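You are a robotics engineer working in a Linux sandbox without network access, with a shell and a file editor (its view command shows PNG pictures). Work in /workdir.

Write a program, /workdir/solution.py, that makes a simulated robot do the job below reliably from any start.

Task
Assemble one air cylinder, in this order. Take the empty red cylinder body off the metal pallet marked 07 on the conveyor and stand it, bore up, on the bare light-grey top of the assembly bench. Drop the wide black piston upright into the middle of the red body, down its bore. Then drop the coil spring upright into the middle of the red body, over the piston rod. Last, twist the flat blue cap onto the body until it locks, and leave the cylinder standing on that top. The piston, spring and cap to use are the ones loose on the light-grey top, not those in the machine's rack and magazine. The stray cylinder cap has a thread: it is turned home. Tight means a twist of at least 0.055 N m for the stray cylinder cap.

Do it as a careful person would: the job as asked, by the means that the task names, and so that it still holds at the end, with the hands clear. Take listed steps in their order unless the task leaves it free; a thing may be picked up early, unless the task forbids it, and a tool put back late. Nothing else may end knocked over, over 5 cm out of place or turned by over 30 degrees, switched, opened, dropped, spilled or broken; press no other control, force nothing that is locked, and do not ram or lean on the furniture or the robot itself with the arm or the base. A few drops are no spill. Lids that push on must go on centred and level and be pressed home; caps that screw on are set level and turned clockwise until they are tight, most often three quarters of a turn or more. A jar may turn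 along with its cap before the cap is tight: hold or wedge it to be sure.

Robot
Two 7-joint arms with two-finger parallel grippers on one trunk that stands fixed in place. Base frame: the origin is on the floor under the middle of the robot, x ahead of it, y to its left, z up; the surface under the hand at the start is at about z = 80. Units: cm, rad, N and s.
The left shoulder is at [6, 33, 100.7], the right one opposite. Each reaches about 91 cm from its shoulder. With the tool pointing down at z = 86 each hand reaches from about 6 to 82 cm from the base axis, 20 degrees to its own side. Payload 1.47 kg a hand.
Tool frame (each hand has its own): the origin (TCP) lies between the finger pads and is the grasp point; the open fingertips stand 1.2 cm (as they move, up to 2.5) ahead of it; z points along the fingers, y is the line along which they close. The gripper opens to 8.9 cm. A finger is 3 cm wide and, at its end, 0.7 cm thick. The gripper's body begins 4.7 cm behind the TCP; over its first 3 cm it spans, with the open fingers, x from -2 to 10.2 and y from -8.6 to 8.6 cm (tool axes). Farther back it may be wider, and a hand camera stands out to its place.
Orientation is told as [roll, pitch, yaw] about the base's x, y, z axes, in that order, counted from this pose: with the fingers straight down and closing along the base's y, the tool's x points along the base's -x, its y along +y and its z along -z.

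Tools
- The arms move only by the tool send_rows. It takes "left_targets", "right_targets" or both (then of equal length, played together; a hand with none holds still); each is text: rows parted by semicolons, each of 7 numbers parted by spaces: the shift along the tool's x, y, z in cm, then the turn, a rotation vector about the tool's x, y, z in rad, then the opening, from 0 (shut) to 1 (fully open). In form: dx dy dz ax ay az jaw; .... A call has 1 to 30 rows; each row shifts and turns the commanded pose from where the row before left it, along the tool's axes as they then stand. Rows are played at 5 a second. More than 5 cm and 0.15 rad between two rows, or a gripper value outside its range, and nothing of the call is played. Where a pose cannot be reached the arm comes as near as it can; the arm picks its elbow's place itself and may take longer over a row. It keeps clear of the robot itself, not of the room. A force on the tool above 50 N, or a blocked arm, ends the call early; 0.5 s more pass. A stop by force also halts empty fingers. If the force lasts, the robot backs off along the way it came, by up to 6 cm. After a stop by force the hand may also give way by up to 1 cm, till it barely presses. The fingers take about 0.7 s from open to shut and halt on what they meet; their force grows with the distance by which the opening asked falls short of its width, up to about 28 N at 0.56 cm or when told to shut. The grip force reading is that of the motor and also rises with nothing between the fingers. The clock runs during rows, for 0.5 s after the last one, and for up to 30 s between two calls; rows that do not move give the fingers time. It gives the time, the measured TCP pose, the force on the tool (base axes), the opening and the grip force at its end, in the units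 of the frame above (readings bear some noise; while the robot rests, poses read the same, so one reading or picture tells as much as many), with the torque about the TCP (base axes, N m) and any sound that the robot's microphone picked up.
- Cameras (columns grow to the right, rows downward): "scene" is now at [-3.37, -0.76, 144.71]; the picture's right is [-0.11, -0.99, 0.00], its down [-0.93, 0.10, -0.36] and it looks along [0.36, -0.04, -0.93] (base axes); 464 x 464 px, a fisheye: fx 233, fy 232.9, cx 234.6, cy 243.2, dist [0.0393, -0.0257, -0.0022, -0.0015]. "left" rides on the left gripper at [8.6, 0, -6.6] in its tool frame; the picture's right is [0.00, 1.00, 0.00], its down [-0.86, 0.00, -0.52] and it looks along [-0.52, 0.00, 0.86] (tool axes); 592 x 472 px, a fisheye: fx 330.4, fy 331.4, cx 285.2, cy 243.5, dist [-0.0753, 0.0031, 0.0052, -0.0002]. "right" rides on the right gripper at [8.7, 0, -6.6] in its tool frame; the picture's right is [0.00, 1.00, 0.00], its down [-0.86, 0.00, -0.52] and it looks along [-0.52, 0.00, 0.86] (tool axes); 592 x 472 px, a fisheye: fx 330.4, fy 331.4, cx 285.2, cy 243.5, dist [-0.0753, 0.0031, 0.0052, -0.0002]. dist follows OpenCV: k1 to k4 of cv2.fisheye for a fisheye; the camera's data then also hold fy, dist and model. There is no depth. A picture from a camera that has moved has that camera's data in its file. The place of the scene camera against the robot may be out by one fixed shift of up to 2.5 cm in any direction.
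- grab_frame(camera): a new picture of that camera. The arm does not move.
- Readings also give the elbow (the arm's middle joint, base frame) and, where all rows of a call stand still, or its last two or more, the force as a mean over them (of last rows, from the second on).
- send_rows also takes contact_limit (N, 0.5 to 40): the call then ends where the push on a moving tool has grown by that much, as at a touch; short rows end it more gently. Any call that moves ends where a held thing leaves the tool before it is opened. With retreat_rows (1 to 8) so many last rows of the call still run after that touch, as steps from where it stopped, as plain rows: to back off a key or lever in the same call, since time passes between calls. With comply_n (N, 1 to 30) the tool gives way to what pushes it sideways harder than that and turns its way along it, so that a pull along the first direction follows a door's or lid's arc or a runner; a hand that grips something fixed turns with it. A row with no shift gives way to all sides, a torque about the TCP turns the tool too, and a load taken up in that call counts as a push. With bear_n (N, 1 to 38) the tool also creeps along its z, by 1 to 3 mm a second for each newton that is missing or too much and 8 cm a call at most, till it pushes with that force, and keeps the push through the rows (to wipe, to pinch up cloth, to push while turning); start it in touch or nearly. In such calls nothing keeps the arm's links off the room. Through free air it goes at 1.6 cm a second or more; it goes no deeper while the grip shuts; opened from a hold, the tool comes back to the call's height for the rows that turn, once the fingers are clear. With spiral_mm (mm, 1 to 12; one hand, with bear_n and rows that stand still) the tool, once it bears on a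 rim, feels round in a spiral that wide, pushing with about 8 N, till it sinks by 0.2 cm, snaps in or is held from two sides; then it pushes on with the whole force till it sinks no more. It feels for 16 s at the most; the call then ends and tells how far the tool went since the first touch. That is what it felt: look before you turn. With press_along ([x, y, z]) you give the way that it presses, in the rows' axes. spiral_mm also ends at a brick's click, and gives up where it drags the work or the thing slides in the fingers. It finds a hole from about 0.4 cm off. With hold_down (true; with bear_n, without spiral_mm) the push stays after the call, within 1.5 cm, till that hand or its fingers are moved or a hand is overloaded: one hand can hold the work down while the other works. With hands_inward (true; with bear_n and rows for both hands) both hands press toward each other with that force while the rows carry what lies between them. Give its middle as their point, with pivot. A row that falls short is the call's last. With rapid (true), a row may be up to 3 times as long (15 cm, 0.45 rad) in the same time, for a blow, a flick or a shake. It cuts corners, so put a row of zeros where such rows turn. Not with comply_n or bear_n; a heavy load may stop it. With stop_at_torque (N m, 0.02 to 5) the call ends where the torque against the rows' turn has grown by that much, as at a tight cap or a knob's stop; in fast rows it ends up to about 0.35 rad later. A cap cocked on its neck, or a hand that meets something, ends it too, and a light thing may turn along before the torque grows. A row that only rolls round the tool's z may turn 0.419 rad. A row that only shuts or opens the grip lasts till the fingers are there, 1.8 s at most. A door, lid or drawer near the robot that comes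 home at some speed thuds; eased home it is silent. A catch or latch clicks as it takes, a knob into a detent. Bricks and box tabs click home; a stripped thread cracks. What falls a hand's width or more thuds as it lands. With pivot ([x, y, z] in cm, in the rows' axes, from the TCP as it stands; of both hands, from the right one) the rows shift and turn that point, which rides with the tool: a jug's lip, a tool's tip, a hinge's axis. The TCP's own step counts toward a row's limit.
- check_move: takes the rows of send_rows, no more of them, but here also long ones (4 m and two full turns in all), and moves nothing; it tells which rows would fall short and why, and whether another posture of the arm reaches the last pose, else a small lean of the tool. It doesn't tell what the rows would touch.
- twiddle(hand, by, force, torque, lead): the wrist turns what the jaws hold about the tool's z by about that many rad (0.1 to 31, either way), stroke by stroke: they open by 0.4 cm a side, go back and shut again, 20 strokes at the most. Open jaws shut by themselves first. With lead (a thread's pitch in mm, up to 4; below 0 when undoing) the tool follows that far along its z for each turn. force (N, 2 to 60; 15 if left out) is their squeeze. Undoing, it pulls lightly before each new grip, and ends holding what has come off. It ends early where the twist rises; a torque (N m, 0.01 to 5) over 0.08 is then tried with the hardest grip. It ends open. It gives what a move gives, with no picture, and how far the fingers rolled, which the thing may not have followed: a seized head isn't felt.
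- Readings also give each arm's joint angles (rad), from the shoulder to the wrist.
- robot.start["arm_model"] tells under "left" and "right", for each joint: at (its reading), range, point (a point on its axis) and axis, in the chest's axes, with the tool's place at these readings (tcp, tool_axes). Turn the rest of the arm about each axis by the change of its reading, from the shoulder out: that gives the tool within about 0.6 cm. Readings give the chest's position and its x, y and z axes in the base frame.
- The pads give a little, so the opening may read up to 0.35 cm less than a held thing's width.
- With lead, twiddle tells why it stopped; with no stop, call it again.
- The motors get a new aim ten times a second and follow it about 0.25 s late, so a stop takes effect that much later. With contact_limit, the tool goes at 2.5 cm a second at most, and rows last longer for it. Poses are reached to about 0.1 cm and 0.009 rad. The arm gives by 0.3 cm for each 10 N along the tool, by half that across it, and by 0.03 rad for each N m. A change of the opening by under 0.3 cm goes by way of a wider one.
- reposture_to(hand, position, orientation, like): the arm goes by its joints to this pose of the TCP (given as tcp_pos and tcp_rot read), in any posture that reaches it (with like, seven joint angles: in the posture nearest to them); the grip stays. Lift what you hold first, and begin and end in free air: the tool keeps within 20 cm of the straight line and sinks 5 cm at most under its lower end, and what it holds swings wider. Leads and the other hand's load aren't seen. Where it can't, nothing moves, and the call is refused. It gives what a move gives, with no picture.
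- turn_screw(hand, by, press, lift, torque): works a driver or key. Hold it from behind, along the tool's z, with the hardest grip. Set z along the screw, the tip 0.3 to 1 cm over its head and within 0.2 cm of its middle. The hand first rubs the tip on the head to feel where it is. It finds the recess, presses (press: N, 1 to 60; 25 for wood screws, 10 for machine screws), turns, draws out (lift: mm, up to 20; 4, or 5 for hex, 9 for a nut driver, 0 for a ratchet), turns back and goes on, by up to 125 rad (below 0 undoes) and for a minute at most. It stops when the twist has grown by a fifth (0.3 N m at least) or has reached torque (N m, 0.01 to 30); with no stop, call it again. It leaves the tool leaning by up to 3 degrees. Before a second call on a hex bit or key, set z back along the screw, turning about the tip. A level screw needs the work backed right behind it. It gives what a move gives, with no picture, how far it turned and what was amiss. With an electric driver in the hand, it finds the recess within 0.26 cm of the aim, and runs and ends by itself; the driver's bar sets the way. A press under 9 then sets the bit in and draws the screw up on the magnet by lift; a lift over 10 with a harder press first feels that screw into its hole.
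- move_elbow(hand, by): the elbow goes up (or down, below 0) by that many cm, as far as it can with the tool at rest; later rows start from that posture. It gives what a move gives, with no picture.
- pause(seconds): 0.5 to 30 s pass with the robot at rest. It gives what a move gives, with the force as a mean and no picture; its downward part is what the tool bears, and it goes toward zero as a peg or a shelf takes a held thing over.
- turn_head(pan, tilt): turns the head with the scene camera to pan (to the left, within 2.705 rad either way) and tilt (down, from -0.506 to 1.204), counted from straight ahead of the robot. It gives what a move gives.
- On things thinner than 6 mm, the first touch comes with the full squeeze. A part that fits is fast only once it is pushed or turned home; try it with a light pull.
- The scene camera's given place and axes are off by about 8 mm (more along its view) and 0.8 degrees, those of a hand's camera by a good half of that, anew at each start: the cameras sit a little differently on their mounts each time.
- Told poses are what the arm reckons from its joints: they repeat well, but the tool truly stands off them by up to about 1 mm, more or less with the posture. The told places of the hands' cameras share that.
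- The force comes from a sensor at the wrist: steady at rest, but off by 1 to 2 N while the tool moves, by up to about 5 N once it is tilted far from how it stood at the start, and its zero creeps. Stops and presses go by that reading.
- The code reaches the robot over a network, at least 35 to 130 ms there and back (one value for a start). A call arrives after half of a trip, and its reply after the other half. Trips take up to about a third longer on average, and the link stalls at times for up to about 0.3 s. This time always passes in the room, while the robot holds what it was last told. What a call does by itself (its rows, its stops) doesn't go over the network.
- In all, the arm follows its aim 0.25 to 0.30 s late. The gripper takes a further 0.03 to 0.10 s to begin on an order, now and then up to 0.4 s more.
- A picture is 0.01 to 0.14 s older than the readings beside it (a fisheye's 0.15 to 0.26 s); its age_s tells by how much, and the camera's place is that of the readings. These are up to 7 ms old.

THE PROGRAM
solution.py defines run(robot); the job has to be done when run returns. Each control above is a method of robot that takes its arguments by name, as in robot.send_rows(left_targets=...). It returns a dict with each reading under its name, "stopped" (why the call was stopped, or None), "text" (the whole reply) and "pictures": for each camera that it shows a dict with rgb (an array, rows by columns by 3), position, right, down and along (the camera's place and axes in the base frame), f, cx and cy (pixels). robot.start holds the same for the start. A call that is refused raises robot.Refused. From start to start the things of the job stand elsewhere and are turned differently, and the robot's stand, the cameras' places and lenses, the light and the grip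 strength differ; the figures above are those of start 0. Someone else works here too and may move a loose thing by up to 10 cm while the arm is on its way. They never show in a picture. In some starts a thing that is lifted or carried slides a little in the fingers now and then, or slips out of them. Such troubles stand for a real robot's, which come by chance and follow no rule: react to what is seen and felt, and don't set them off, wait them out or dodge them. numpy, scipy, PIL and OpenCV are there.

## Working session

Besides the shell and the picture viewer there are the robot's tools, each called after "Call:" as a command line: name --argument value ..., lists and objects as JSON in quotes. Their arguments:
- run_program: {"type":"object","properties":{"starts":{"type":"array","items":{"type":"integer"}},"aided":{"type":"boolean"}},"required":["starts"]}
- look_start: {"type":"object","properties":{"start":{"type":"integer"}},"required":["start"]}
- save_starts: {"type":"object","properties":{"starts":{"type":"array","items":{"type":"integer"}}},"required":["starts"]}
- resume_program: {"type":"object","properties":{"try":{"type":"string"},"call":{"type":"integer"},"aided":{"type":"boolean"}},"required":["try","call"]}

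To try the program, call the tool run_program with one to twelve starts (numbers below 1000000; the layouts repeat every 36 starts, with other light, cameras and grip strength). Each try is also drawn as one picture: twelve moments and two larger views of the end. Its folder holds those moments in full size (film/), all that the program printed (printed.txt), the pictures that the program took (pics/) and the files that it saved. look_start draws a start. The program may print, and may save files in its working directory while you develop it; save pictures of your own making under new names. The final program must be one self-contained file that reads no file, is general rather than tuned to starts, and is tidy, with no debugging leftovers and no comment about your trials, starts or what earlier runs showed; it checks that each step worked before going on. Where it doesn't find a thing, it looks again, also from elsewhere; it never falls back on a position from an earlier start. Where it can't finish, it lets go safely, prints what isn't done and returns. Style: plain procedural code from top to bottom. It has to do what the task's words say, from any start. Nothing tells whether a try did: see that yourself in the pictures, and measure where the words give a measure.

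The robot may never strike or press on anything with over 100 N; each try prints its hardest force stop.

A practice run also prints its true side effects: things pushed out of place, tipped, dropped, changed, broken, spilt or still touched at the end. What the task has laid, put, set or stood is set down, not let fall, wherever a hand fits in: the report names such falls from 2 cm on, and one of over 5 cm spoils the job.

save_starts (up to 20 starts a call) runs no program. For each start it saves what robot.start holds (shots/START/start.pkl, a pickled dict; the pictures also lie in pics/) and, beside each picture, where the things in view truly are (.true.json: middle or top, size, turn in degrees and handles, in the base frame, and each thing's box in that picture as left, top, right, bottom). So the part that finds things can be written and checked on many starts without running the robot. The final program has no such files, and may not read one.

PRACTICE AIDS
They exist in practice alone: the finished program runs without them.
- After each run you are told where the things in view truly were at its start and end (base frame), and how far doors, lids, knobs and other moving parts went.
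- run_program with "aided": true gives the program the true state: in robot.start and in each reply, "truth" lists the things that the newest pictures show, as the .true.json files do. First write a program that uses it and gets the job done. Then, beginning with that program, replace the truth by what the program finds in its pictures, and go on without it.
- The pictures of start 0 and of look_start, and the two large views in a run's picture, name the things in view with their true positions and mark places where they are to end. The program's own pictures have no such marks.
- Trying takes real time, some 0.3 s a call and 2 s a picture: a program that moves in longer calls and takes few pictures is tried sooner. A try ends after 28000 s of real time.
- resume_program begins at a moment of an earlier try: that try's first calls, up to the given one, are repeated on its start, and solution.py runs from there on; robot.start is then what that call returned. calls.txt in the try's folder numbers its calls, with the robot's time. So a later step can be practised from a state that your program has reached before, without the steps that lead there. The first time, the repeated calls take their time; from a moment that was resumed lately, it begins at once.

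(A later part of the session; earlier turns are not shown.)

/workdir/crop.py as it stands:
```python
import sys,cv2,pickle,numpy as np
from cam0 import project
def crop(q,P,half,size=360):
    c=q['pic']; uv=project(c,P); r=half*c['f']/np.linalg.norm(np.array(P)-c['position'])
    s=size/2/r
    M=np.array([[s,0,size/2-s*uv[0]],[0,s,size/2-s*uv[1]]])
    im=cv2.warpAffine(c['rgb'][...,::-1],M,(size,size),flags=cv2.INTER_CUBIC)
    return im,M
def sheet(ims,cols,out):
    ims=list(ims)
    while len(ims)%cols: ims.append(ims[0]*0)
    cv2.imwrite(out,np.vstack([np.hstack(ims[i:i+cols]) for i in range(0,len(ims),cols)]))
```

Call:
resume_program --try "runs/008_start9" --call 102 --aided true

```text
start 9: the program ran to its end; ended at 164 s after 21 calls; force stops 0; side effects: body red is still touched; cap is still touched; picture: runs/009_start9/film.png
truly, at the start (base frame, cm): wide-bore cylinder body middle [64.8, 36.5, 98.1], turned -78.0 degrees; bench top top [36.5, -37.3, 80.0], turned -90.0 degrees; wide piston middle [37.9, -7.9, 81.0], turned -57.0 degrees; coil spring middle [31.5, -2.5, 80.7], turned 86.0 degrees; stray cylinder cap middle [48.5, -2.3, 80.4], turned -90.0 degrees
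truly, at the end (base frame, cm): wide-bore cylinder body middle [42.5, 10.4, 81.3], turned -136.0 degrees; bench top top [36.5, -37.3, 80.0], turned -90.0 degrees; wide piston middle [42.5, 10.5, 81.4], turned -123.0 degrees; coil spring middle [42.5, 10.4, 81.5], turned 20.0 degrees; stray cylinder cap middle [42.5, 10.4, 82.5], turned 11.0 degrees; right plug front thumb screw middle [63.4, -18.8, 86.0], turned to 0.0 degrees (shut 0.0, open 270.0); right signal plug middle [65.7, -18.8, 85.1], turned -90.0 degrees; right signal cable middle [69.1, -16.1, 86.2]; right plug rear thumb screw middle [68.0, -18.8, 86.0], turned to 0.0 degrees (shut 0.0, open 270.0); gauge lever middle [60.6, -47.3, 94.0], turned to -0.0 degrees (shut 0.0, open 55.0); workpiece pallet middle [70.5, 39.8, 95.4], turned -90.0 degrees; gauge zero key middle [66.0, -51.7, 96.1], slid to -0.0 (shut 0.0, open 0.3)
truly, parts that move: gauge lever turns from 0 (shut) to 55 (open) degrees: -0 at the start, -0 to -0 on the way, -0 at the end; spring shuttle slides from 0 (shut) to 76 (open) mm: 0 at the start, 0 to 0 on the way, 0 at the end; left clamp knob turns from 0 (shut) to 90 (open) degrees: 0 at the start, 0 to 0 on the way, 0 at the end; coupler strap slides from 0 (shut) to 8 (open) mm: 0 at the start, 0 to 0 on the way, 0 at the end; right clamp knob turns from 0 (shut) to 90 (open) degrees: 0 at the start, 0 to 0 on the way, 0 at the end; right plug front thumb screw turns from 0 (shut) to 270 (open) degrees: 0 at the start, 0 to 0 on the way, 0 at the end; right plug rear thumb screw turns from 0 (shut) to 270 (open) degrees: 0 at the start, 0 to 0 on the way, 0 at the end; gauge zero key slides from 0 (shut) to 3 (open) mm: -0 at the start, -0 to -0 on the way, -0 at the end
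rel 147.0 body -105.0 [40.9, 11.5, 81.2] [40.9, 11.5, 82.5] [82.1, 82.9]
  #12 146.9 send l [41.0, 11.53, 84.78] [0.016, 0.026, 3.105] F [-0.4, 0.0, 1.9] T [0.05, 0.07, 0.01] g 4.0 28.0 stopped in row 2 (left hand): the torque grew by the amount asked; the commanded pose is now the measured one
   N 20 T 0.05
      rel 147.0 body -105.0 [40.9, 11.4, 81.2] [40.9, 11.4, 82.5] [82.1, 82.9]
  #13 148.2 send l [41.26, 11.39, 84.77] [0.015, 0.035, 3.039] F [0.0, 0.1, 1.1] T [0.04, 0.02, 0.0] g 4.0 28.0 stopped in row 4 (left hand): the torque grew by the amount asked; the commanded pose is now the measured one
   N 20 T 0.07
      rel 147.0 body -109.0 [41.2, 11.3, 81.3] [41.2, 11.3, 82.5] [82.1, 82.9]
  #14 149.7 send l [41.57, 11.2, 84.8] [0.014, 0.043, 2.957] F [-0.1, 0.0, 1.6] T [0.05, 0.1, 0.01] g 4.0 28.1 stopped in row 4 (left hand): the torque grew by the amount asked; the commanded pose is now the measured one
   N 20 T 0.1
      rel 147.0 body -113.0 [41.5, 11.1, 81.3] [41.5, 11.1, 82.5] [82.1, 82.9]
  #15 153.5 send l [42.02, 10.97, 83.66] [0.002, 0.056, 2.66] F [-3.2, 1.6, 20.0] T [0.03, 0.04, 0.03] g 3.96 28.1 
   N 20 T 0.13
      rel 147.0 body -125.0 [42.0, 10.9, 81.2] [42.0, 10.9, 82.5] [82.1, 82.9]
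  #16 155.1 send l [42.08, 10.93, 82.57] [0.001, 0.059, 2.653] F [-5.6, 3.0, 26.2] T [0.21, 0.14, 0.05] g 3.96 27.3 
      rel 147.0 body -127.0 [42.0, 10.8, 81.2] [42.0, 10.8, 82.5] [82.1, 82.9]
  #17 156.2 send l [42.12, 10.89, 82.59] [0.0, 0.061, 2.636] F [0.6, 0.1, 0.8] T [-0.03, 0.08, 0.01] g 3.96 27.9 stopped in row 3 (left hand): the torque grew by the amount asked; the commanded pose is now the measured one
   N 30 T 0.1
      rel 147.0 body -128.0 [42.1, 10.8, 81.3] [42.1, 10.8, 82.5] [82.1, 82.9]
  #18 158.4 send l [42.52, 10.55, 82.6] [-0.003, 0.063, 2.494] F [-0.1, 0.3, 1.5] T [0.04, 0.04, -0.01] g 3.96 28.1 stopped in row 6 (left hand): the torque grew by the amount asked; the commanded pose is now the measured one
   N 30 T 0.15
      rel 147.0 body -136.0 [42.5, 10.5, 81.3] [42.5, 10.5, 82.5] [82.1, 83.0]
  #19 159.8 send l [42.57, 10.55, 84.6] [-0.004, 0.066, 2.494] F [-0.2, 0.4, 0.1] T [-0.06, -0.02, 0.0] g 3.96 27.9 
  #20 pic 1
      rel 147.0 body -136.0 [42.5, 10.5, 83.3] [42.5, 10.5, 84.5] [84.1, 85.0]
  #21 163.6 send l [42.55, 10.53, 82.6] [-0.004, 0.064, 2.494] F [0.1, -0.4, 0.4] T [0.07, 0.03, 0.0] g 3.96 27.5 stopped in row 16 (left hand): TOUCH
      rel 147.0 body -136.0 [42.5, 10.4, 81.3] [42.5, 10.4, 82.5] [82.1, 83.0]
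```

```bash
cd /workdir && ls && cat core.py
```

```text
calx.py
calx2.py
cam0.py
core.py
crop.py
dbg.py
fit0.py
helix.py
kin.py
lib0.py
mont.py
off.py
pics
runs
shots
solution.py
start0
t1.py
t2.py
t3.py
t4.py
t5.py
tab.py
up.py
v
x21.npy
import numpy as np
import cv2
from scipy.ndimage import gaussian_filter1d, map_coordinates
from scipy.optimize import least_squares
from scipy.spatial.transform import Rotation

UP = np.array([0.0, 0.0, 1.0])
DOWNWARD = np.diag([-1.0, 1.0, -1.0])
FULL_GAP = 8.88
SIDE = {"left": 1, "right": -1}
SOLIDS = {
    "body": [(1.99, 0.0, 2.47)],
    "piston": [(0.975, 0.0, 0.45), (0.39, 0.45, 2.05)],
    "spring": [(0.75, 0.0, 1.4)],
    "cap": [(2.0, 0.43, 0.8)],
}
RINGS = {
    "body": [(1.225, 2.43, 1), (1.07, 2.43, -1), (1.73, 2.47, -1)],
}
state = {}


def turn(axis, angle):
    return Rotation.from_rotvec(np.asarray(axis, float) * angle).as_matrix()


def facing(yaw, lean=0.0):
    """Tool axes with the fingers down, leaning toward the camera's side by lean."""
    return turn(UP, yaw) @ DOWNWARD @ turn([0, 1, 0], lean)


def tip_reach(gap):
    return np.sqrt(5.5 ** 2 - (gap / 2 - 0.9) ** 2) - 2.97


def reading(hand, name):
    return state["reply"][hand + "_" + name]


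def tool(hand):
    axes = Rotation.from_euler("xyz", reading(hand, "tcp_rot")).as_matrix() @ DOWNWARD
    return np.array(reading(hand, "tcp_pos")) + state["drift"].get(hand, 0.0), axes


def play(hand, rows, **options):
    for first in range(0, len(rows), 30):
        text = "; ".join(" ".join("%.5f" % v for v in row) for row in rows[first:first + 30])
        state["reply"] = state["robot"].send_rows(**{hand + "_targets": text}, **options)
        if state["reply"]["stopped"]:
            return state["reply"]["stopped"]
    return None


def move(hand, place=None, axes=None, gap=None, step=4.0, rest=0, **options):
    start, begin = tool(hand)
    shift = np.zeros(3) if place is None else place - start
    spin = np.zeros(3) if axes is None else Rotation.from_matrix(begin.T @ axes).as_rotvec()
    if gap is not None:
        state["jaw"][hand] = gap / FULL_GAP
    jaw = state["jaw"][hand]
    count = int(max(1, np.ceil(np.linalg.norm(shift) / step), np.ceil(np.linalg.norm(spin) / 0.14)))
    rows = [[*((begin @ turn(spin, i / count)).T @ shift / count), *(spin / count), jaw] for i in range(count)]
    return play(hand, rows + [[0] * 6 + [jaw]] * rest, **options)


def shift(hand, by, **options):
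    return move(hand, tool(hand)[0] + by, **options)


def set_posture(hand, place, axes, like):
    angles = Rotation.from_matrix(axes @ DOWNWARD).as_euler("xyz")
    state["reply"] = state["robot"].reposture_to(
        hand=hand, position=[float(v) for v in place], orientation=[float(v) for v in angles], like=like)


def settle(hand, point, target):
    """Bring a point that rides with the tool onto the target: by a shift, and what is left by a slight tilt."""
    for attempt in range(4):
        place, axes = tool(hand)
        miss = target - (place + axes @ point)
        if np.hypot(*miss[:2]) < 0.03 and abs(miss[2]) < 0.07:
            break
        if np.abs(miss).max() > 0.07:
            shift(hand, miss)
        else:
            move(hand, axes=turn(np.cross(-UP, miss) / point[2], 1) @ axes)
    return attempt, miss


def told_axes(picture):
    u, _, vt = np.linalg.svd(np.stack([picture["right"], picture["down"], picture["along"]], 1))
    return u @ vt


def mounted(picture, error):
    told = told_axes(picture)
    return dict(picture, origin=picture["position"] + told @ error[:3], axes=told @ turn(error[3:], 1))


def project(view, points):
    local = (np.asarray(points) - view["origin"]) @ view["axes"]
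    radius = np.hypot(local[..., 0], local[..., 1]) + 1e-9
    angle = np.arctan2(radius, local[..., 2])
    scale = angle * np.polyval([*view["dist"][::-1], 1.0], angle ** 2) / radius
    return local[..., :2] * scale[..., None] * [view["f"], view["fy"]] + [view["cx"], view["cy"]]


def view_from(hand, picture):
    view = mounted(picture, state["mount"].get(hand, np.zeros(6)))
    view["tool"], view["gap"] = tool(hand), reading(hand, "finger_gap")
    if hand in state["seat"]:
        seat, seat_axes = state["seat"][hand]
        axes = told_axes(picture) @ seat_axes.T
        view["tool"] = picture["position"] - axes @ seat, axes
        state["drift"][hand] = view["tool"][0] - reading(hand, "tcp_pos")
    view["free"] = unhidden(view)
    return view


def look(hand):
    return view_from(hand, state["robot"].grab_frame(camera=hand)["pictures"][hand])


def unhidden(view):
    """Mask of the pixels that show neither the gripper nor the lens's rim."""
    rows, columns = view["rgb"].shape[:2]
    mask = np.zeros((rows, columns), np.uint8)
    cv2.circle(mask, (int(view["cx"]), int(view["cy"])), int(view["f"] * 0.97), 1, -1)
    place, axes = view["tool"]
    half, tip = view["gap"] / 2, tip_reach(view["gap"])
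    boxes = [(1.55, half - 0.05, half + 0.8, tip + 0.05, -4), (1.5, half, half + 1.4, tip - 1.1, -4),
             (1.8, half, half + 2.0, tip - 3.4, -4.7), (1.8, half, half + 5.0, tip - 4.4, -4.7), (2.6, 0, 5.5, -4.2, -5)]
    for side in (-1, 1):
        for x, y0, y1, z0, z1 in boxes:
            corners = np.array([[a, side * b, c] for a in (-x, x) for b in (y0, y1) for c in (z0, z1)])
            hull = cv2.convexHull(project(view, place + corners @ axes.T).round().astype(np.int32))
            cv2.fillConvexPoly(mask, hull, 0)
    return cv2.erode(mask, np.ones((5, 5), np.uint8)) > 0


def likeness(view, name):
    """Picture, in linear light, that is higher on a part than around it."""
    if name not in view:
        light = (view["rgb"].astype(np.float32) / 255) ** 2.2
        light /= np.median(light[view["free"]])
        weights = {"body": [1, -1, 0], "cap": [-1, 0, 0]}.get(name, [-1 / 3] * 3)
        view[name] = light @ np.array(weights, np.float32)
    return view[name]


def outline(view, name, foot, axes, rings):
    """Points of a part's visible edges: in its own axes, in the picture, with normals that point off the part."""
    angles = np.linspace(0, 2 * np.pi, 72, endpoint=False)
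    pieces = [(r, z0, z1, 1) for r, z0, z1 in SOLIDS[name]]
    if rings:
        pieces += [(r, z, z, sign) for r, z, sign in RINGS.get(name, [])]
    loops = []
    for r, z0, z1, sign in pieces:
        own = np.vstack([np.c_[r * np.cos(angles), r * np.sin(angles), np.full(72, z)] for z in (z0, z1)])
        pixels = project(view, foot + own @ axes.T)
        order = cv2.convexHull(pixels.astype(np.float32), returnPoints=False)[:, 0]
        order = np.r_[order, order[0]]
        way = np.r_[0, np.cumsum(np.linalg.norm(np.diff(pixels[order], axis=0), axis=1))]
        at = np.linspace(0, way[-1], max(20, int(way[-1] / 3)), endpoint=False)
        table = np.c_[own, pixels][order]
        here, ahead, behind = (np.stack([np.interp((at + d) % way[-1], way, column) for column in table.T], 1)
                               for d in (0, 1.5, -1.5))
        normal = sign * (ahead - behind)[:, [4, 3]] * [1, -1]
        loops.append(np.c_[here, normal / np.linalg.norm(normal, axis=1)[:, None]])
    solids = [loop[:, 3:5].astype(np.float32) for loop in loops[:len(SOLIDS[name])]]
    for i in range(len(solids)):
        for other in solids[:i] + solids[i + 1:]:
            loops[i] = loops[i][[cv2.pointPolygonTest(other, (u, v), True) < -1.5 for u, v in loops[i][:, 3:5]]]
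    points = np.vstack(loops)
    seen = map_coordinates(view["free"].astype(np.uint8), points[:, [4, 3]].T, order=0) > 0
    return points[seen, :3], points[seen, 3:5], points[seen, 5:]


def edges(view, name, foot, axes, reach, rings):
    """Measured edges near the expected ones: own points, normals, place along the normal, number looked for."""
    own, pixels, normal = outline(view, name, foot, axes, rings)
    picture = likeness(view, name)
    steps = np.arange(-reach - 2, reach + 2.01, 0.25)
    profile = 0
    for aside in (-1, 0, 1):
        spots = pixels[:, None] + steps[:, None] * normal[:, None] + aside * (normal[:, ::-1] * [-1, 1])[:, None]
        profile = profile + map_coordinates(picture, [spots[..., 1], spots[..., 0]], order=1, mode="nearest") / 3
    fall = -4 * gaussian_filter1d(profile, 3, axis=1, order=1, mode="nearest")
    peak = (fall[:, 8:-8] >= fall[:, 7:-9]) & (fall[:, 8:-8] >= fall[:, 9:-7])
    strength = fall[:, 8:-8] * peak
    if name == "spring":
        strength = (strength > 0.45 * strength.max(1, keepdims=True, initial=0)) * np.arange(1, peak.shape[1] + 1)
    best, each = np.argmax(strength, 1) + 8, np.arange(len(own))
    before, top, after = (fall[each, best + d] for d in (-1, 0, 1))
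    offset = steps[best] + 0.125 * np.clip((before - after) / np.minimum(before - 2 * top + after, -1e-6), -1, 1)
    good = peak[each, best - 8] & (top > 0.012)
    return own[good], normal[good], ((pixels * normal).sum(1) + offset)[good], len(own)


def fit(view, name, pose_of, guess, reaches=(8, 4, 2), rings=True, stiffness=0.1):
    """Fit the numbers of pose_of to a part's edges. Returns them and the share of the outline that agrees."""
    numbers = np.r_[guess, 0.0]
    share = 0.0
    for reach in reaches:
        own, normal, found, sought = edges(view, name, *pose_of(numbers[:-1]), reach, rings and reach < 5)
        if len(own) < 8:
            return numbers[:-1], 0.0

        def misses(x):
            foot, axes = pose_of(x[:-1])
            return (project(view, foot + own @ axes.T) * normal).sum(1) - found - x[-1]

        numbers = least_squares(lambda x: np.r_[misses(x), stiffness * (x[:-1] - guess), 4 * x[-1]], numbers,
                                loss="cauchy", f_scale=max(0.4, reach / 5)).x
        share = (np.abs(misses(numbers)) < 0.9).sum() / sought
    view["bias"] = numbers[-1]
    return numbers[:-1], share


def fit_standing(view, name, foot, reaches=(8, 4, 2)):
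    xy, share = fit(view, name, lambda x: (np.r_[x, foot[2]], np.eye(3)), foot[:2], reaches)
    return np.r_[xy, foot[2]], share


def calibrate(hand, views, name, foot):
    """Find how the hand's camera sits on its mount from several views of one standing part."""
    seen = []
    for view in views:
        place = fit(view, name, lambda x: (x, np.eye(3)), foot, (25, 12, 4, 2), stiffness=1.0)[0]
        seen.append(edges(view, name, place, np.eye(3), 2, True))

    def misses(x):
        return [(project(mounted(v, x[:6]), own + np.r_[x[6:8], foot[2]]) * normal).sum(1) - found - x[8]
                for v, (own, normal, found, _) in zip(views, seen)]

    x = np.r_[np.zeros(6), foot[:2], 0.0]
    for loss in ("linear", "cauchy"):
        x = least_squares(lambda x: np.r_[np.concatenate(misses(x)), x[:3], 60 * x[3:6]], x, loss=loss, f_scale=0.5).x
    state["mount"][hand] = x[:6]
    terms = np.vstack([np.c_[v["tool"][1], np.eye(3)[:, :2]] for v in views])
    seat = np.linalg.lstsq(terms, np.concatenate([v["position"] - v["tool"][0] for v in views]), rcond=None)[0]
    seat_axes = Rotation.from_matrix([v["tool"][1].T @ told_axes(v) for v in views]).mean().as_matrix()
    state["seat"][hand] = seat[:3], seat_axes
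    return x, [float(np.median(np.abs(m))) for m in misses(x)], seat
```

```bash
cd /workdir && cat t3.py && cat t5.py && cat dbg.py && cat off.py
```

```text
def touch(hand, depth, limit=3.0, step=0.15):
    return shift(hand, -UP * depth, step=step, contact_limit=limit)

def held_fit(view, name, foot_own):
    place, axes = view['tool']
    def pose_of(x):
        return place + axes @ x[:3], axes @ turn([0, 1, 0], x[3]) @ DOWNWARD
    x, share = fit(view, name, pose_of, np.r_[foot_own, 0], (8, 4, 2))
    print('held', name, 'd', x[:3] - foot_own, 'tilt', round(x[3], 3), 'share', round(share, 2), 'bias', round(view['bias'], 2))
    return x

def pick(h, name, c, R, wide, grip, tipz):
    z = state['bench']
    move(h, np.r_[c[:2], z + 7] - 3 * R[:, 0], R, gap=wide + 3, rest=1)
    v = look(h); c, sh = fit_standing(v, name, np.r_[true_foot(name)[:2], z]); print(name, c, sh, v['bias']); tr('pre', name)
    move(h, np.r_[c[:2], z + 5], R, gap=wide)
    move(h, np.r_[c[:2], z + tipz + tip_reach(grip)], R, contact_limit=4)
    assert sh > 0.5
    move(h, gap=wide, rest=1)
    v = look(h); c, sh = fit_standing(v, name, c); print(name, c, sh, v['bias'])
    move(h, gap=0)
    v = look(h); c2, sh = fit_standing(v, name, c, (4, 2)); p, A = v['tool']; own = A.T @ (c2 - p); print('own', A.T @ (c - p), own, sh); held_fit(v, name, own)
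    shift(h, UP * 3.2, step=1, rest=1)
    v = look(h); held_fit(v, name, own); tr('lifted', name)
    return own

def above(h, name, own, b, R, height):
    move(h, b + UP * 3.0 - 4.5 * R[:, 0] - R @ own, R, rest=1)
    v = look(h); held_fit(v, name, own); b, sh = fit_standing(v, 'body', b); print('body', b, sh); tr('carried', name, 'body')
    assert sh > 0.5; move(h, b + UP * height - R @ own, R); print(settle(h, own, b + UP * height))
    move(h, rest=1); v = look(h); print('miss', b + UP * height - v['tool'][0] - v['tool'][1] @ own);  tr('over', name, 'body')
    return b

def run(robot):
    state.update(robot=robot, reply=robot.start, jaw={'left': 1.0, 'right': 1.0}, mount={}, seat={}, drift={})
    h = 'left'
    set_posture('right', [30, -35, 115], facing(-1.57), [0, -.3, 0, 1.4, 0, 1.6, -1.5])
    set_posture(h, [40, 12, 104], facing(np.pi, 0.26), [0.5, 0, 0, 1.8, 0, 1.3, 0.5])
    move(h, rest=1); look(h)
    T = {n: true_foot(n) for n in SOLIDS}
    cand = [np.array([x, y, 80.]) for x in range(36, 45, 2) for y in range(-4, 13, 2)]
    spot = max(cand, key=lambda s: min(np.linalg.norm(s - T[n]) for n in ('piston', 'spring', 'cap')))
    move(h, spot + UP * 8, facing(1.6), gap=4.0); move(h, spot + UP * 3, facing(1.2)); touch(h, 1.2)
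    z = state['bench'] = tool(h)[0][2] - tip_reach(4.0); print('bench', z)
    shift(h, UP * 6, gap=FULL_GAP)
    c = np.r_[T['cap'][:2], z]; views = []
    for yaw, off, hz in ((2.9, 0, 11), (2.0, 3, 8), (1.4, 7, 6), (0.7, 4, 7), (0.0, 0, 5.5)):
        R = facing(yaw); move(h, c + UP * hz - off * R[:, 0], R, rest=2); views.append(look(h))
    print(calibrate(h, views, 'cap', c))
    Rb = facing(np.pi, 0.26)
    move(h, np.array([45, 10, 100.]), facing(1.5)); move(h, np.array([48, 20, 108.]), Rb)
    b = T['body']
    move(h, b + [-2, 0, 8], Rb, gap=6.2, rest=1)
    v = look(h); x, sh = fit(v, 'body', lambda x: (x, np.eye(3)), b, (4, 3, 2), stiffness=1); print('body', x, sh, v['bias']); assert sh > .5 and np.linalg.norm(x - b) < .6; b = x
    tipb = np.array([0, 0, tip_reach(4)])
    move(h, b + UP * 1.0 - Rb @ tipb, Rb, contact_limit=5)
    move(h, gap=0); p, A = tool(h); own = A.T @ (b - p)
    look(h); shift(h, UP * 2.5, step=1); look(h); tr('lifted', 'body')
    move(h, np.array([50, 15, 103.]), Rb); move(h, spot + UP * 1.0 - Rb @ own, Rb, rest=1); look(h); tr('low', 'body')
    if reading(h, 'finger_gap') < 3: print('LOST'); return
    touch(h, 1.6); move(h, gap=6); shift(h, UP * 5, step=2)
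    b = np.r_[spot[:2], z]; R = facing(0.8)
    move(h, b + UP * 8, facing(2.0))
    for name, wide, grip, tipz in (('piston', 2.6, 0.8, 1.3), ('spring', 2.8, 1.5, 0.7)):
        own = pick(h, name, T[name], R, wide, grip, tipz)
        if reading(h, 'finger_gap') < 0.3: print('LOST'); return
        b = above(h, name, own, b, R, 2.62)
        if reading(h, 'finger_gap') < 0.3: print('LOST'); return
        touch(h, tipz + 0.4, 2.0, 0.1); print('foot at', (tool(h)[0] + tool(h)[1] @ own) - b)
        look(h); tr('in', name, 'body')
        shift(h, UP * 0.05); move(h, gap=grip + 1.0); shift(h, UP * 2, step=1)
        move(h, b + UP * 6 - 8.6 * R[:, 0], R, gap=6, rest=1); look(h); tr('done', name, 'body')
    own = pick(h, 'cap', T['cap'], R, 5.2, 4.0, 0.45)
    if reading(h, 'finger_gap') < 3: print('LOST'); return
    move(h, b + UP * 3.2 - 4.5 * R[:, 0] - R @ own, R); R = facing(2.6); move(h, b + UP * 3.2 - R @ own, R); R = facing(4.2); move(h, b + UP * 3.2 - R @ own, R)
    b = above(h, 'cap', own, b, R, 2.9)
    touch(h, 1.2, 3.0, 0.1); print('foot at', (tool(h)[0] + tool(h)[1] @ own) - b); look(h); tr('on', 'cap', 'body', 'spring', 'piston')
    for i in range(12):
        play(h, [[0, 0, 0, 0, 0, 0.1, 0]] * 4 + [[0] * 7] * 2, bear_n=8, stop_at_torque=0.12, pivot=[float(own[0]), 0, 0]); look(h); tr('turn', 'cap', 'body')
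        if state['reply']['stopped']: break
    move(h, gap=5.2); shift(h, UP * 5); look(h); tr('end', 'cap', 'body', 'spring', 'piston')

def rel():
    T = {t['name'].split()[-1]: t for t in _last['truth']}
    print('      rel', (T['cap']['yaw'] - T['body']['yaw']) % 360, 'body', T['body']['yaw'], T['body']['centre'], T['cap']['centre'], T['cap']['foot_top_z'])
def run(robot):
    state.update(robot=robot, reply=robot.start, jaw={'left': 0.0, 'right': 1.0}, mount={}, seat={}, drift={})
    h = 'left'
    look(h); rel()
    def tw(a, n, N, T):
        play(h, [[0, 0, 0, 0, 0, a, 0]] * n, bear_n=N, stop_at_torque=T); print('   N', N, 'T', T); rel()
    play(h, [[0] * 7] * 3, bear_n=8); rel()
    for i in range(6): tw(0.03, 6, 8, 0.03)
    tw(0.03, 10, 8, 0.05); tw(0.03, 10, 8, 0.07)
    play(h, [[0] * 7] * 5, bear_n=20); rel()
    tw(0.03, 10, 20, 0.05); tw(0.03, 10, 20, 0.07); tw(0.03, 10, 20, 0.1); tw(0.03, 10, 20, 0.13)
    play(h, [[0] * 7] * 5, bear_n=30); rel()
    tw(0.03, 10, 30, 0.1); tw(0.03, 10, 30, 0.15)
    shift(h, UP * 2, step=0.5); look(h); rel()
    shift(h, -UP * 3, step=0.15, contact_limit=3); rel()

import pickle as _pk
np.set_printoptions(precision=3, suppress=True, linewidth=200)
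_shots = []
_last = {}
def tr(tag, *names):
    out = []
    for t in _last.get('truth') or []:
        if any(n in t['name'] for n in names):
            out.append('%s %s yaw %s tilt %s %s' % (t['name'].split()[-1], t['centre'], t.get('yaw'), t.get('tilt'), {k: v for k, v in t.items() if k not in ('name', 'centre', 'yaw', 'tilt', 'foot_top_z', 'size', 'box')} or ''))
    print('   T', tag, ' | '.join(out))
def true_foot(n):
    for t in _last['truth']:
        if n in t['name']: return np.r_[t['centre'][:2], t['foot_top_z'][0]]
class Spy:
    def __init__(s, r): s.r = r; s.start = r.start; s.Refused = r.Refused; _last['truth'] = r.start.get('truth'); s.n = 0
    def __getattr__(s, k):
        def f(**kw):
            r = getattr(s.r, k)(**kw); s.n += 1
            if r.get('truth') is not None: _last['truth'] = r['truth']
            if k == 'grab_frame':
                import sys
                fr = sys._getframe(2)
                _shots.append(dict(tag=fr.f_code.co_name, n=s.n, cam=kw['camera'], pic=dict(r['pictures'][kw['camera']]), r={a: b for a, b in state['reply'].items() if a != 'pictures'}, truth=r.get('truth'), mount=dict(state['mount']), seat=dict(state['seat']), bench=state.get('bench')))
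                print('  #%d pic %d' % (s.n, len(_shots) - 1))
            else:
                h = kw.get('hand') or ('left' if 'left_targets' in kw else 'right' if 'right_targets' in kw else 'left')
                extra = r['text'].split('head pan')[-1].split('\n', 1)[1:]
                print('  #%d %.1f %s %s' % (s.n, r['time'], k[:4], h[0]), r[h + '_tcp_pos'], r[h + '_tcp_rot'], 'F', r[h + '_force'], 'T', r[h + '_wrist_torque'], 'g', r[h + '_finger_gap'], r[h + '_grip_force'], ' / '.join(extra).replace('\n', ' / ')[:260].replace('the force on the tool changed by as much as was asked; the commanded pose now lies on the row\'s line, as far along as the tool got', 'TOUCH'))
            return r
        return f
_run = run
def run(robot):
    try:
        _run(Spy(robot))
    finally:
        _pk.dump(_shots, open('shots.pkl', 'wb'))
import pickle,sys
from core import *
import core
from crop import sheet
np.set_printoptions(precision=3,suppress=True,linewidth=170)
def load(run): return pickle.load(open(f'{run}/shots.pkl','rb'))
def view_of(q,mount=None):
    h=q['cam']
    state.update(reply=q['r'],mount=dict(q.get('mount',{})),seat=dict(q.get('seat',{})),drift={},bench=q.get('bench') or 80.0)
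    if mount is not None: state['mount'][h]=mount; state['seat']={}
    return view_from(h,q['pic'])
def tfoot(q,n):
    for t in q['truth']:
        if n in t['name']: return np.r_[t['centre'][:2],t['foot_top_z'][0]]
def overlay(v,name,foot,axes=np.eye(3),half=3.0,size=300,rings=True,label=''):
    P=foot+axes[:,2]*0.8; uv=project(v,P); r=half*v['f']/np.linalg.norm(P-v['origin']); s=size/2/r
    M=np.array([[s,0,size/2-s*uv[0]],[0,s,size/2-s*uv[1]]])
    im=cv2.warpAffine(v['rgb'][...,::-1],M,(size,size),flags=cv2.INTER_CUBIC)
    if name:
        for u in outline(v,name,foot,axes,rings)[1]@M[:,:2].T+M[:,2]: cv2.circle(im,tuple(int(a*16) for a in u),12,(0,255,255),-1,cv2.LINE_AA,4)
    cv2.putText(im,label,(3,14),0,.45,(0,255,0))
    return im
```

```bash
cd /workdir && wc runs/009_start9/printed.txt && cut -c1-260 runs/009_start9/printed.txt | head -70
```

```text
  55  918 5094 runs/009_start9/printed.txt
  #1 pic 0
      rel 182.0 body -78.0 [40.0, 11.9, 81.2] [40.1, 11.9, 82.8] [82.4, 83.3]
  #2 126.5 send l [40.21, 11.91, 84.99] [0.005, 0.002, -2.087] F [-0.9, 0.6, 6.2] T [0.05, 0.09, 0.0] g 4.0 28.3 
      rel 182.0 body -78.0 [40.1, 11.9, 81.2] [40.1, 11.9, 82.5] [82.1, 83.0]
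  #3 128.5 send l [40.27, 11.9, 85.0] [0.004, 0.004, -2.266] F [-1.5, -0.1, 7.7] T [0.0, 0.04, 0.01] g 4.0 27.7 
   N 8 T 0.03
      rel 173.0 body -79.0 [40.2, 11.9, 81.2] [40.2, 11.9, 82.5] [82.1, 83.0]
  #4 131.2 send l [40.3, 11.88, 84.99] [0.005, 0.007, -2.447] F [0.4, -0.4, 7.3] T [0.03, 0.01, 0.03] g 4.0 28.1 
   N 8 T 0.03
      rel 164.0 body -80.0 [40.2, 11.9, 81.2] [40.2, 11.8, 82.5] [82.1, 82.9]
  #5 132.4 send l [40.27, 11.91, 85.0] [0.01, 0.003, -2.496] F [-0.2, -0.3, 1.1] T [0.07, 0.02, 0.0] g 4.0 27.7 stopped in row 3 (left hand): the torque grew by the amount asked; the commanded pose is now the measured one
   N 8 T 0.03
      rel 161.0 body -80.0 [40.2, 11.9, 81.2] [40.2, 11.9, 82.5] [82.1, 83.0]
  #6 134.1 send l [40.38, 11.85, 84.97] [0.012, 0.007, -2.571] F [0.1, 0.2, 1.2] T [0.02, 0.04, 0.0] g 4.0 28.2 stopped in row 4 (left hand): the torque grew by the amount asked; the commanded pose is now the measured one
   N 8 T 0.03
      rel 159.0 body -82.0 [40.3, 11.8, 81.2] [40.3, 11.8, 82.5] [82.1, 83.0]
  #7 135.2 send l [40.47, 11.77, 84.98] [0.012, 0.009, -2.618] F [-0.1, 0.1, 1.8] T [0.03, 0.07, 0.0] g 4.0 27.4 stopped in row 3 (left hand): the torque grew by the amount asked; the commanded pose is now the measured one
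   N 8 T 0.03
      rel 159.0 body -85.0 [40.4, 11.7, 81.2] [40.4, 11.7, 82.5] [82.1, 83.0]
  #8 136.5 send l [40.57, 11.72, 84.99] [0.014, 0.012, -2.677] F [-0.3, 0.2, 1.4] T [0.03, 0.04, 0.0] g 4.0 27.9 stopped in row 4 (left hand): the torque grew by the amount asked; the commanded pose is now the measured one
   N 8 T 0.03
      rel 157.0 body -86.0 [40.5, 11.7, 81.2] [40.5, 11.7, 82.5] [82.1, 83.0]
  #9 140.0 send l [40.71, 11.65, 84.96] [0.018, 0.019, -2.871] F [-0.1, -0.1, 0.9] T [0.04, 0.03, 0.0] g 4.0 28.0 stopped in row 9 (left hand): the torque grew by the amount asked; the commanded pose is now the measured one
   N 8 T 0.05
      rel 152.0 body -92.0 [40.7, 11.6, 81.2] [40.7, 11.6, 82.5] [82.1, 83.0]
  #10 144.4 send l [40.91, 11.55, 84.92] [0.014, 0.026, 3.11] F [0.1, 0.3, 8.5] T [0.05, 0.04, 0.01] g 4.0 27.2 
   N 8 T 0.07
      rel 147.0 body -105.0 [40.9, 11.5, 81.2] [40.9, 11.5, 82.5] [82.1, 82.9]
  #11 146.0 send l [40.98, 11.54, 84.78] [0.014, 0.026, 3.108] F [-4.0, 2.4, 18.6] T [0.14, 0.07, 0.01] g 4.0 27.8 
      rel 147.0 body -105.0 [40.9, 11.5, 81.2] [40.9, 11.5, 82.5] [82.1, 82.9]
  #12 146.9 send l [41.0, 11.53, 84.78] [0.016, 0.026, 3.105] F [-0.4, 0.0, 1.9] T [0.05, 0.07, 0.01] g 4.0 28.0 stopped in row 2 (left hand): the torque grew by the amount asked; the commanded pose is now the measured one
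   N 20 T 0.05
      rel 147.0 body -105.0 [40.9, 11.4, 81.2] [40.9, 11.4, 82.5] [82.1, 82.9]
  #13 148.2 send l [41.26, 11.39, 84.77] [0.015, 0.035, 3.039] F [0.0, 0.1, 1.1] T [0.04, 0.02, 0.0] g 4.0 28.0 stopped in row 4 (left hand): the torque grew by the amount asked; the commanded pose is now the measured one
   N 20 T 0.07
      rel 147.0 body -109.0 [41.2, 11.3, 81.3] [41.2, 11.3, 82.5] [82.1, 82.9]
  #14 149.7 send l [41.57, 11.2, 84.8] [0.014, 0.043, 2.957] F [-0.1, 0.0, 1.6] T [0.05, 0.1, 0.01] g 4.0 28.1 stopped in row 4 (left hand): the torque grew by the amount asked; the commanded pose is now the measured one
   N 20 T 0.1
      rel 147.0 body -113.0 [41.5, 11.1, 81.3] [41.5, 11.1, 82.5] [82.1, 82.9]
  #15 153.5 send l [42.02, 10.97, 83.66] [0.002, 0.056, 2.66] F [-3.2, 1.6, 20.0] T [0.03, 0.04, 0.03] g 3.96 28.1 
   N 20 T 0.13
      rel 147.0 body -125.0 [42.0, 10.9, 81.2] [42.0, 10.9, 82.5] [82.1, 82.9]
  #16 155.1 send l [42.08, 10.93, 82.57] [0.001, 0.059, 2.653] F [-5.6, 3.0, 26.2] T [0.21, 0.14, 0.05] g 3.96 27.3 
      rel 147.0 body -127.0 [42.0, 10.8, 81.2] [42.0, 10.8, 82.5] [82.1, 82.9]
  #17 156.2 send l [42.12, 10.89, 82.59] [0.0, 0.061, 2.636] F [0.6, 0.1, 0.8] T [-0.03, 0.08, 0.01] g 3.96 27.9 stopped in row 3 (left hand): the torque grew by the amount asked; the commanded pose is now the measured one
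   N 30 T 0.1
      rel 147.0 body -128.0 [42.1, 10.8, 81.3] [42.1, 10.8, 82.5] [82.1, 82.9]
  #18 158.4 send l [42.52, 10.55, 82.6] [-0.003, 0.063, 2.494] F [-0.1, 0.3, 1.5] T [0.04, 0.04, -0.01] g 3.96 28.1 stopped in row 6 (left hand): the torque grew by the amount asked; the commanded pose is now the measured one
   N 30 T 0.15
      rel 147.0 body -136.0 [42.5, 10.5, 81.3] [42.5, 10.5, 82.5] [82.1, 83.0]
  #19 159.8 send l [42.57, 10.55, 84.6] [-0.004, 0.066, 2.494] F [-0.2, 0.4, 0.1] T [-0.06, -0.02, 0.0] g 3.96 27.9 
  #20 pic 1
      rel 147.0 body -136.0 [42.5, 10.5, 83.3] [42.5, 10.5, 84.5] [84.1, 85.0]
  #21 163.6 send l [42.55, 10.53, 82.6] [-0.004, 0.064, 2.494] F [0.1, -0.4, 0.4] T [0.07, 0.03, 0.0] g 3.96 27.5 stopped in row 16 (left hand): TOUCH
      rel 147.0 body -136.0 [42.5, 10.4, 81.3] [42.5, 10.4, 82.5] [82.1, 83.0]
```

```bash
cd /workdir && ls runs runs/008_start9 runs/009_start9 && tail -62 runs/008_start9/printed.txt | cut -c1-230
```

```text
runs:
002_start1
004_start1
005_start21
006_start9
007_start9
008_start9
009_start9

runs/008_start9:
calls.txt
film
film.png
pics
printed.txt
shots.pkl
solution.py

runs/009_start9:
calls.txt
film
film.png
pics
printed.txt
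shots.pkl
solution.py
  #92 109.8 send l [48.65, -2.23, 86.13] [0.0, -0.004, 0.801] F [-0.1, -0.3, 0.0] T [0.05, 0.0, 0.0] g 4.0 27.7 
  #93 pic 29
held cap d [-0.063  0.012  0.061] tilt -0.012 share 0.94 bias -0.0
   T lifted cap [48.5, -2.3, 83.6] yaw -90.0 tilt 0 
  #94 112.3 send l [43.26, 15.19, 86.04] [-0.003, 0.002, 0.799] F [-0.5, 0.4, 0.0] T [-0.05, -0.02, 0.01] g 4.0 27.8 
  #95 116.2 send l [40.11, 12.06, 86.2] [0.001, -0.002, 2.6] F [0.0, -0.1, 0.1] T [0.01, 0.01, 0.0] g 4.0 27.7 
  #96 119.2 send l [40.0, 11.82, 86.07] [-0.005, -0.002, -2.077] F [0.4, -0.4, 0.3] T [0.06, 0.06, -0.01] g 4.0 28.0 
  #97 120.5 send l [37.81, 7.99, 85.97] [0.003, 0.002, -2.085] F [0.2, 0.1, 0.1] T [0.0, 0.04, 0.0] g 4.0 28.0 
  #98 pic 30
held cap d [-0.022  0.014  0.018] tilt -0.006 share 1.0 bias -0.0
body [40.148 11.99  80.071] 0.8929577464788733
   T carried body [40.0, 12.0, 81.2] yaw -78.0 tilt 0  | cap [37.7, 8.0, 83.5] yaw 104.0 tilt 0 
  #99 121.7 send l [40.15, 11.95, 85.81] [0.003, 0.002, -2.087] F [0.3, -0.2, 0.3] T [0.04, 0.05, -0.01] g 4.0 28.0 
(0, array([-0.008,  0.026,  0.031]))
  #100 122.7 send l [40.16, 11.96, 85.81] [0.003, 0.002, -2.087] F [0.0, -0.3, 0.3] T [0.04, 0.01, -0.01] g 4.0 27.9 
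  #101 pic 31
miss [-0.038 -0.001 -0.003]
   T over body [40.0, 12.0, 81.2] yaw -78.0 tilt 0  | cap [40.1, 12.0, 83.4] yaw 104.0 tilt 0 
  #102 125.2 send l [40.22, 11.95, 85.31] [0.003, 0.002, -2.085] F [0.3, 0.0, 1.1] T [0.03, 0.08, -0.01] g 4.0 27.6 stopped in row 9 (left hand): TOUCH
foot at [ 0.098 -0.01   2.403]
  #103 pic 32
   T on body [40.0, 11.9, 81.2] yaw -78.0 tilt 0  | piston [40.0, 11.9, 81.3] yaw -65.0 tilt 0  | spring [40.1, 11.9, 81.5] yaw 78.0 tilt 0  | cap [40.1, 11.9, 82.8] yaw 104.0 tilt 0 
  #104 127.1 send l [40.24, 11.93, 84.99] [0.005, 0.0, -2.485] F [-0.8, 0.1, 7.9] T [0.05, 0.06, 0.0] g 4.0 28.2 
  #105 pic 33
   T turn body [40.2, 11.9, 81.2] yaw -81.0 tilt 0  | cap [40.2, 11.9, 82.5] yaw 82.0 tilt 0 
  #106 129.0 send l [40.29, 11.93, 84.97] [0.003, 0.009, -2.889] F [0.3, 0.0, 7.3] T [0.0, 0.01, 0.0] g 4.0 27.7 
  #107 pic 34
   T turn body [40.2, 11.9, 81.2] yaw -87.0 tilt 0  | cap [40.2, 11.9, 82.5] yaw 59.0 tilt 0 
  #108 131.8 send l [40.32, 11.89, 84.95] [0.004, 0.01, 2.997] F [0.6, -0.4, 7.4] T [0.02, 0.01, 0.0] g 4.0 27.8 
  #109 pic 35
   T turn body [40.3, 11.8, 81.2] yaw -106.0 tilt 0  | cap [40.3, 11.8, 82.5] yaw 36.0 tilt 0 
  #110 134.5 send l [40.31, 11.93, 84.95] [0.002, 0.005, 2.6] F [0.3, -0.1, 7.0] T [0.0, -0.02, -0.01] g 4.0 27.8 
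  #111 pic 36
   T turn body [40.2, 11.9, 81.2] yaw -129.0 tilt 0  | cap [40.2, 11.9, 82.5] yaw 13.0 tilt 0 
  #112 137.2 send l [40.32, 11.93, 84.94] [-0.005, 0.004, 2.196] F [-0.2, 0.4, 8.9] T [-0.01, 0.04, 0.0] g 4.0 27.9 
  #113 pic 37
   T turn body [40.3, 11.9, 81.2] yaw -152.0 tilt 0  | cap [40.2, 11.9, 82.5] yaw -10.0 tilt 0 
  #114 139.6 send l [40.38, 11.97, 84.94] [-0.002, 0.005, 1.798] F [0.7, -1.5, 7.5] T [-0.01, 0.05, 0.0] g 4.0 28.3 
  #115 pic 38
   T turn body [40.3, 11.9, 81.2] yaw -175.0 tilt 0  | cap [40.3, 11.9, 82.5] yaw -33.0 tilt 0 
  #116 142.3 send l [40.4, 11.97, 84.93] [-0.005, 0.003, 1.396] F [0.7, 0.1, 6.9] T [0.02, 0.02, 0.0] g 4.0 27.9 
  #117 pic 39
   T turn body [40.3, 11.9, 81.2] yaw 162.0 tilt 0  | cap [40.3, 11.9, 82.5] yaw -56.0 tilt 0 
  #118 145.1 send l [40.43, 11.96, 84.93] [-0.007, 0.002, 0.993] F [-0.7, -0.2, 8.0] T [0.03, 0.02, -0.01] g 4.0 27.2 
  #119 pic 40
   T turn body [40.3, 11.9, 81.2] yaw 139.0 tilt 0  | cap [40.3, 11.9, 82.5] yaw -79.0 tilt 0 
  #120 147.4 send l [40.43, 11.95, 84.93] [-0.009, -0.007, 0.597] F [0.7, -0.6, 7.3] T [0.09, 0.03, 0.0] g 4.0 28.1 
  #121 pic 41
   T turn body [40.3, 11.9, 81.2] yaw 116.0 tilt 0  | cap [40.3, 11.9, 82.5] yaw -102.0 tilt 0 
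  #122 150.1 send l [40.44, 11.9, 84.91] [-0.006, -0.003, 0.196] F [0.9, -0.3, 7.6] T [0.04, 0.06, 0.0] g 4.0 28.0 
  #123 pic 42
   T turn body [40.3, 11.9, 81.2] yaw 93.0 tilt 0  | cap [40.3, 11.9, 82.5] yaw -125.0 tilt 0 
  #124 152.8 send l [40.46, 11.88, 84.91] [-0.002, -0.007, -0.206] F [0.9, -0.1, 7.2] T [-0.01, 0.06, 0.01] g 4.0 27.5 
  #125 pic 43
   T turn body [40.3, 11.9, 81.2] yaw 70.0 tilt 0  | cap [40.3, 11.9, 82.5] yaw -148.0 tilt 0 
  #126 155.2 send l [40.44, 11.78, 84.78] [0.002, -0.007, -0.604] F [-0.8, -0.8, 10.3] T [-0.04, 0.08, 0.01] g 4.0 27.1 
  #127 pic 44
   T turn body [40.3, 11.8, 81.2] yaw 48.0 tilt 0  | cap [40.4, 11.8, 82.5] yaw -170.0 tilt 0 
  #128 157.2 send l [40.44, 11.79, 84.78] [0.003, -0.005, -0.606] F [0.1, 0.0, 0.4] T [-0.01, 0.03, 0.0] g 5.2 0.0 
  #129 158.2 send l [40.28, 12.02, 89.42] [-0.002, -0.002, -0.606] F [-0.2, -0.3, 0.1] T [0.02, -0.02, 0.0] g 5.2 0.1 
  #130 pic 45
   T end body [40.4, 11.8, 81.2] yaw 48.0 tilt 0  | piston [40.4, 11.8, 81.3] yaw 61.0 tilt 0  | spring [40.4, 11.9, 81.5] yaw -156.0 tilt 0  | cap [40.4, 11.8, 82.5] yaw -170.0 tilt 0 
```

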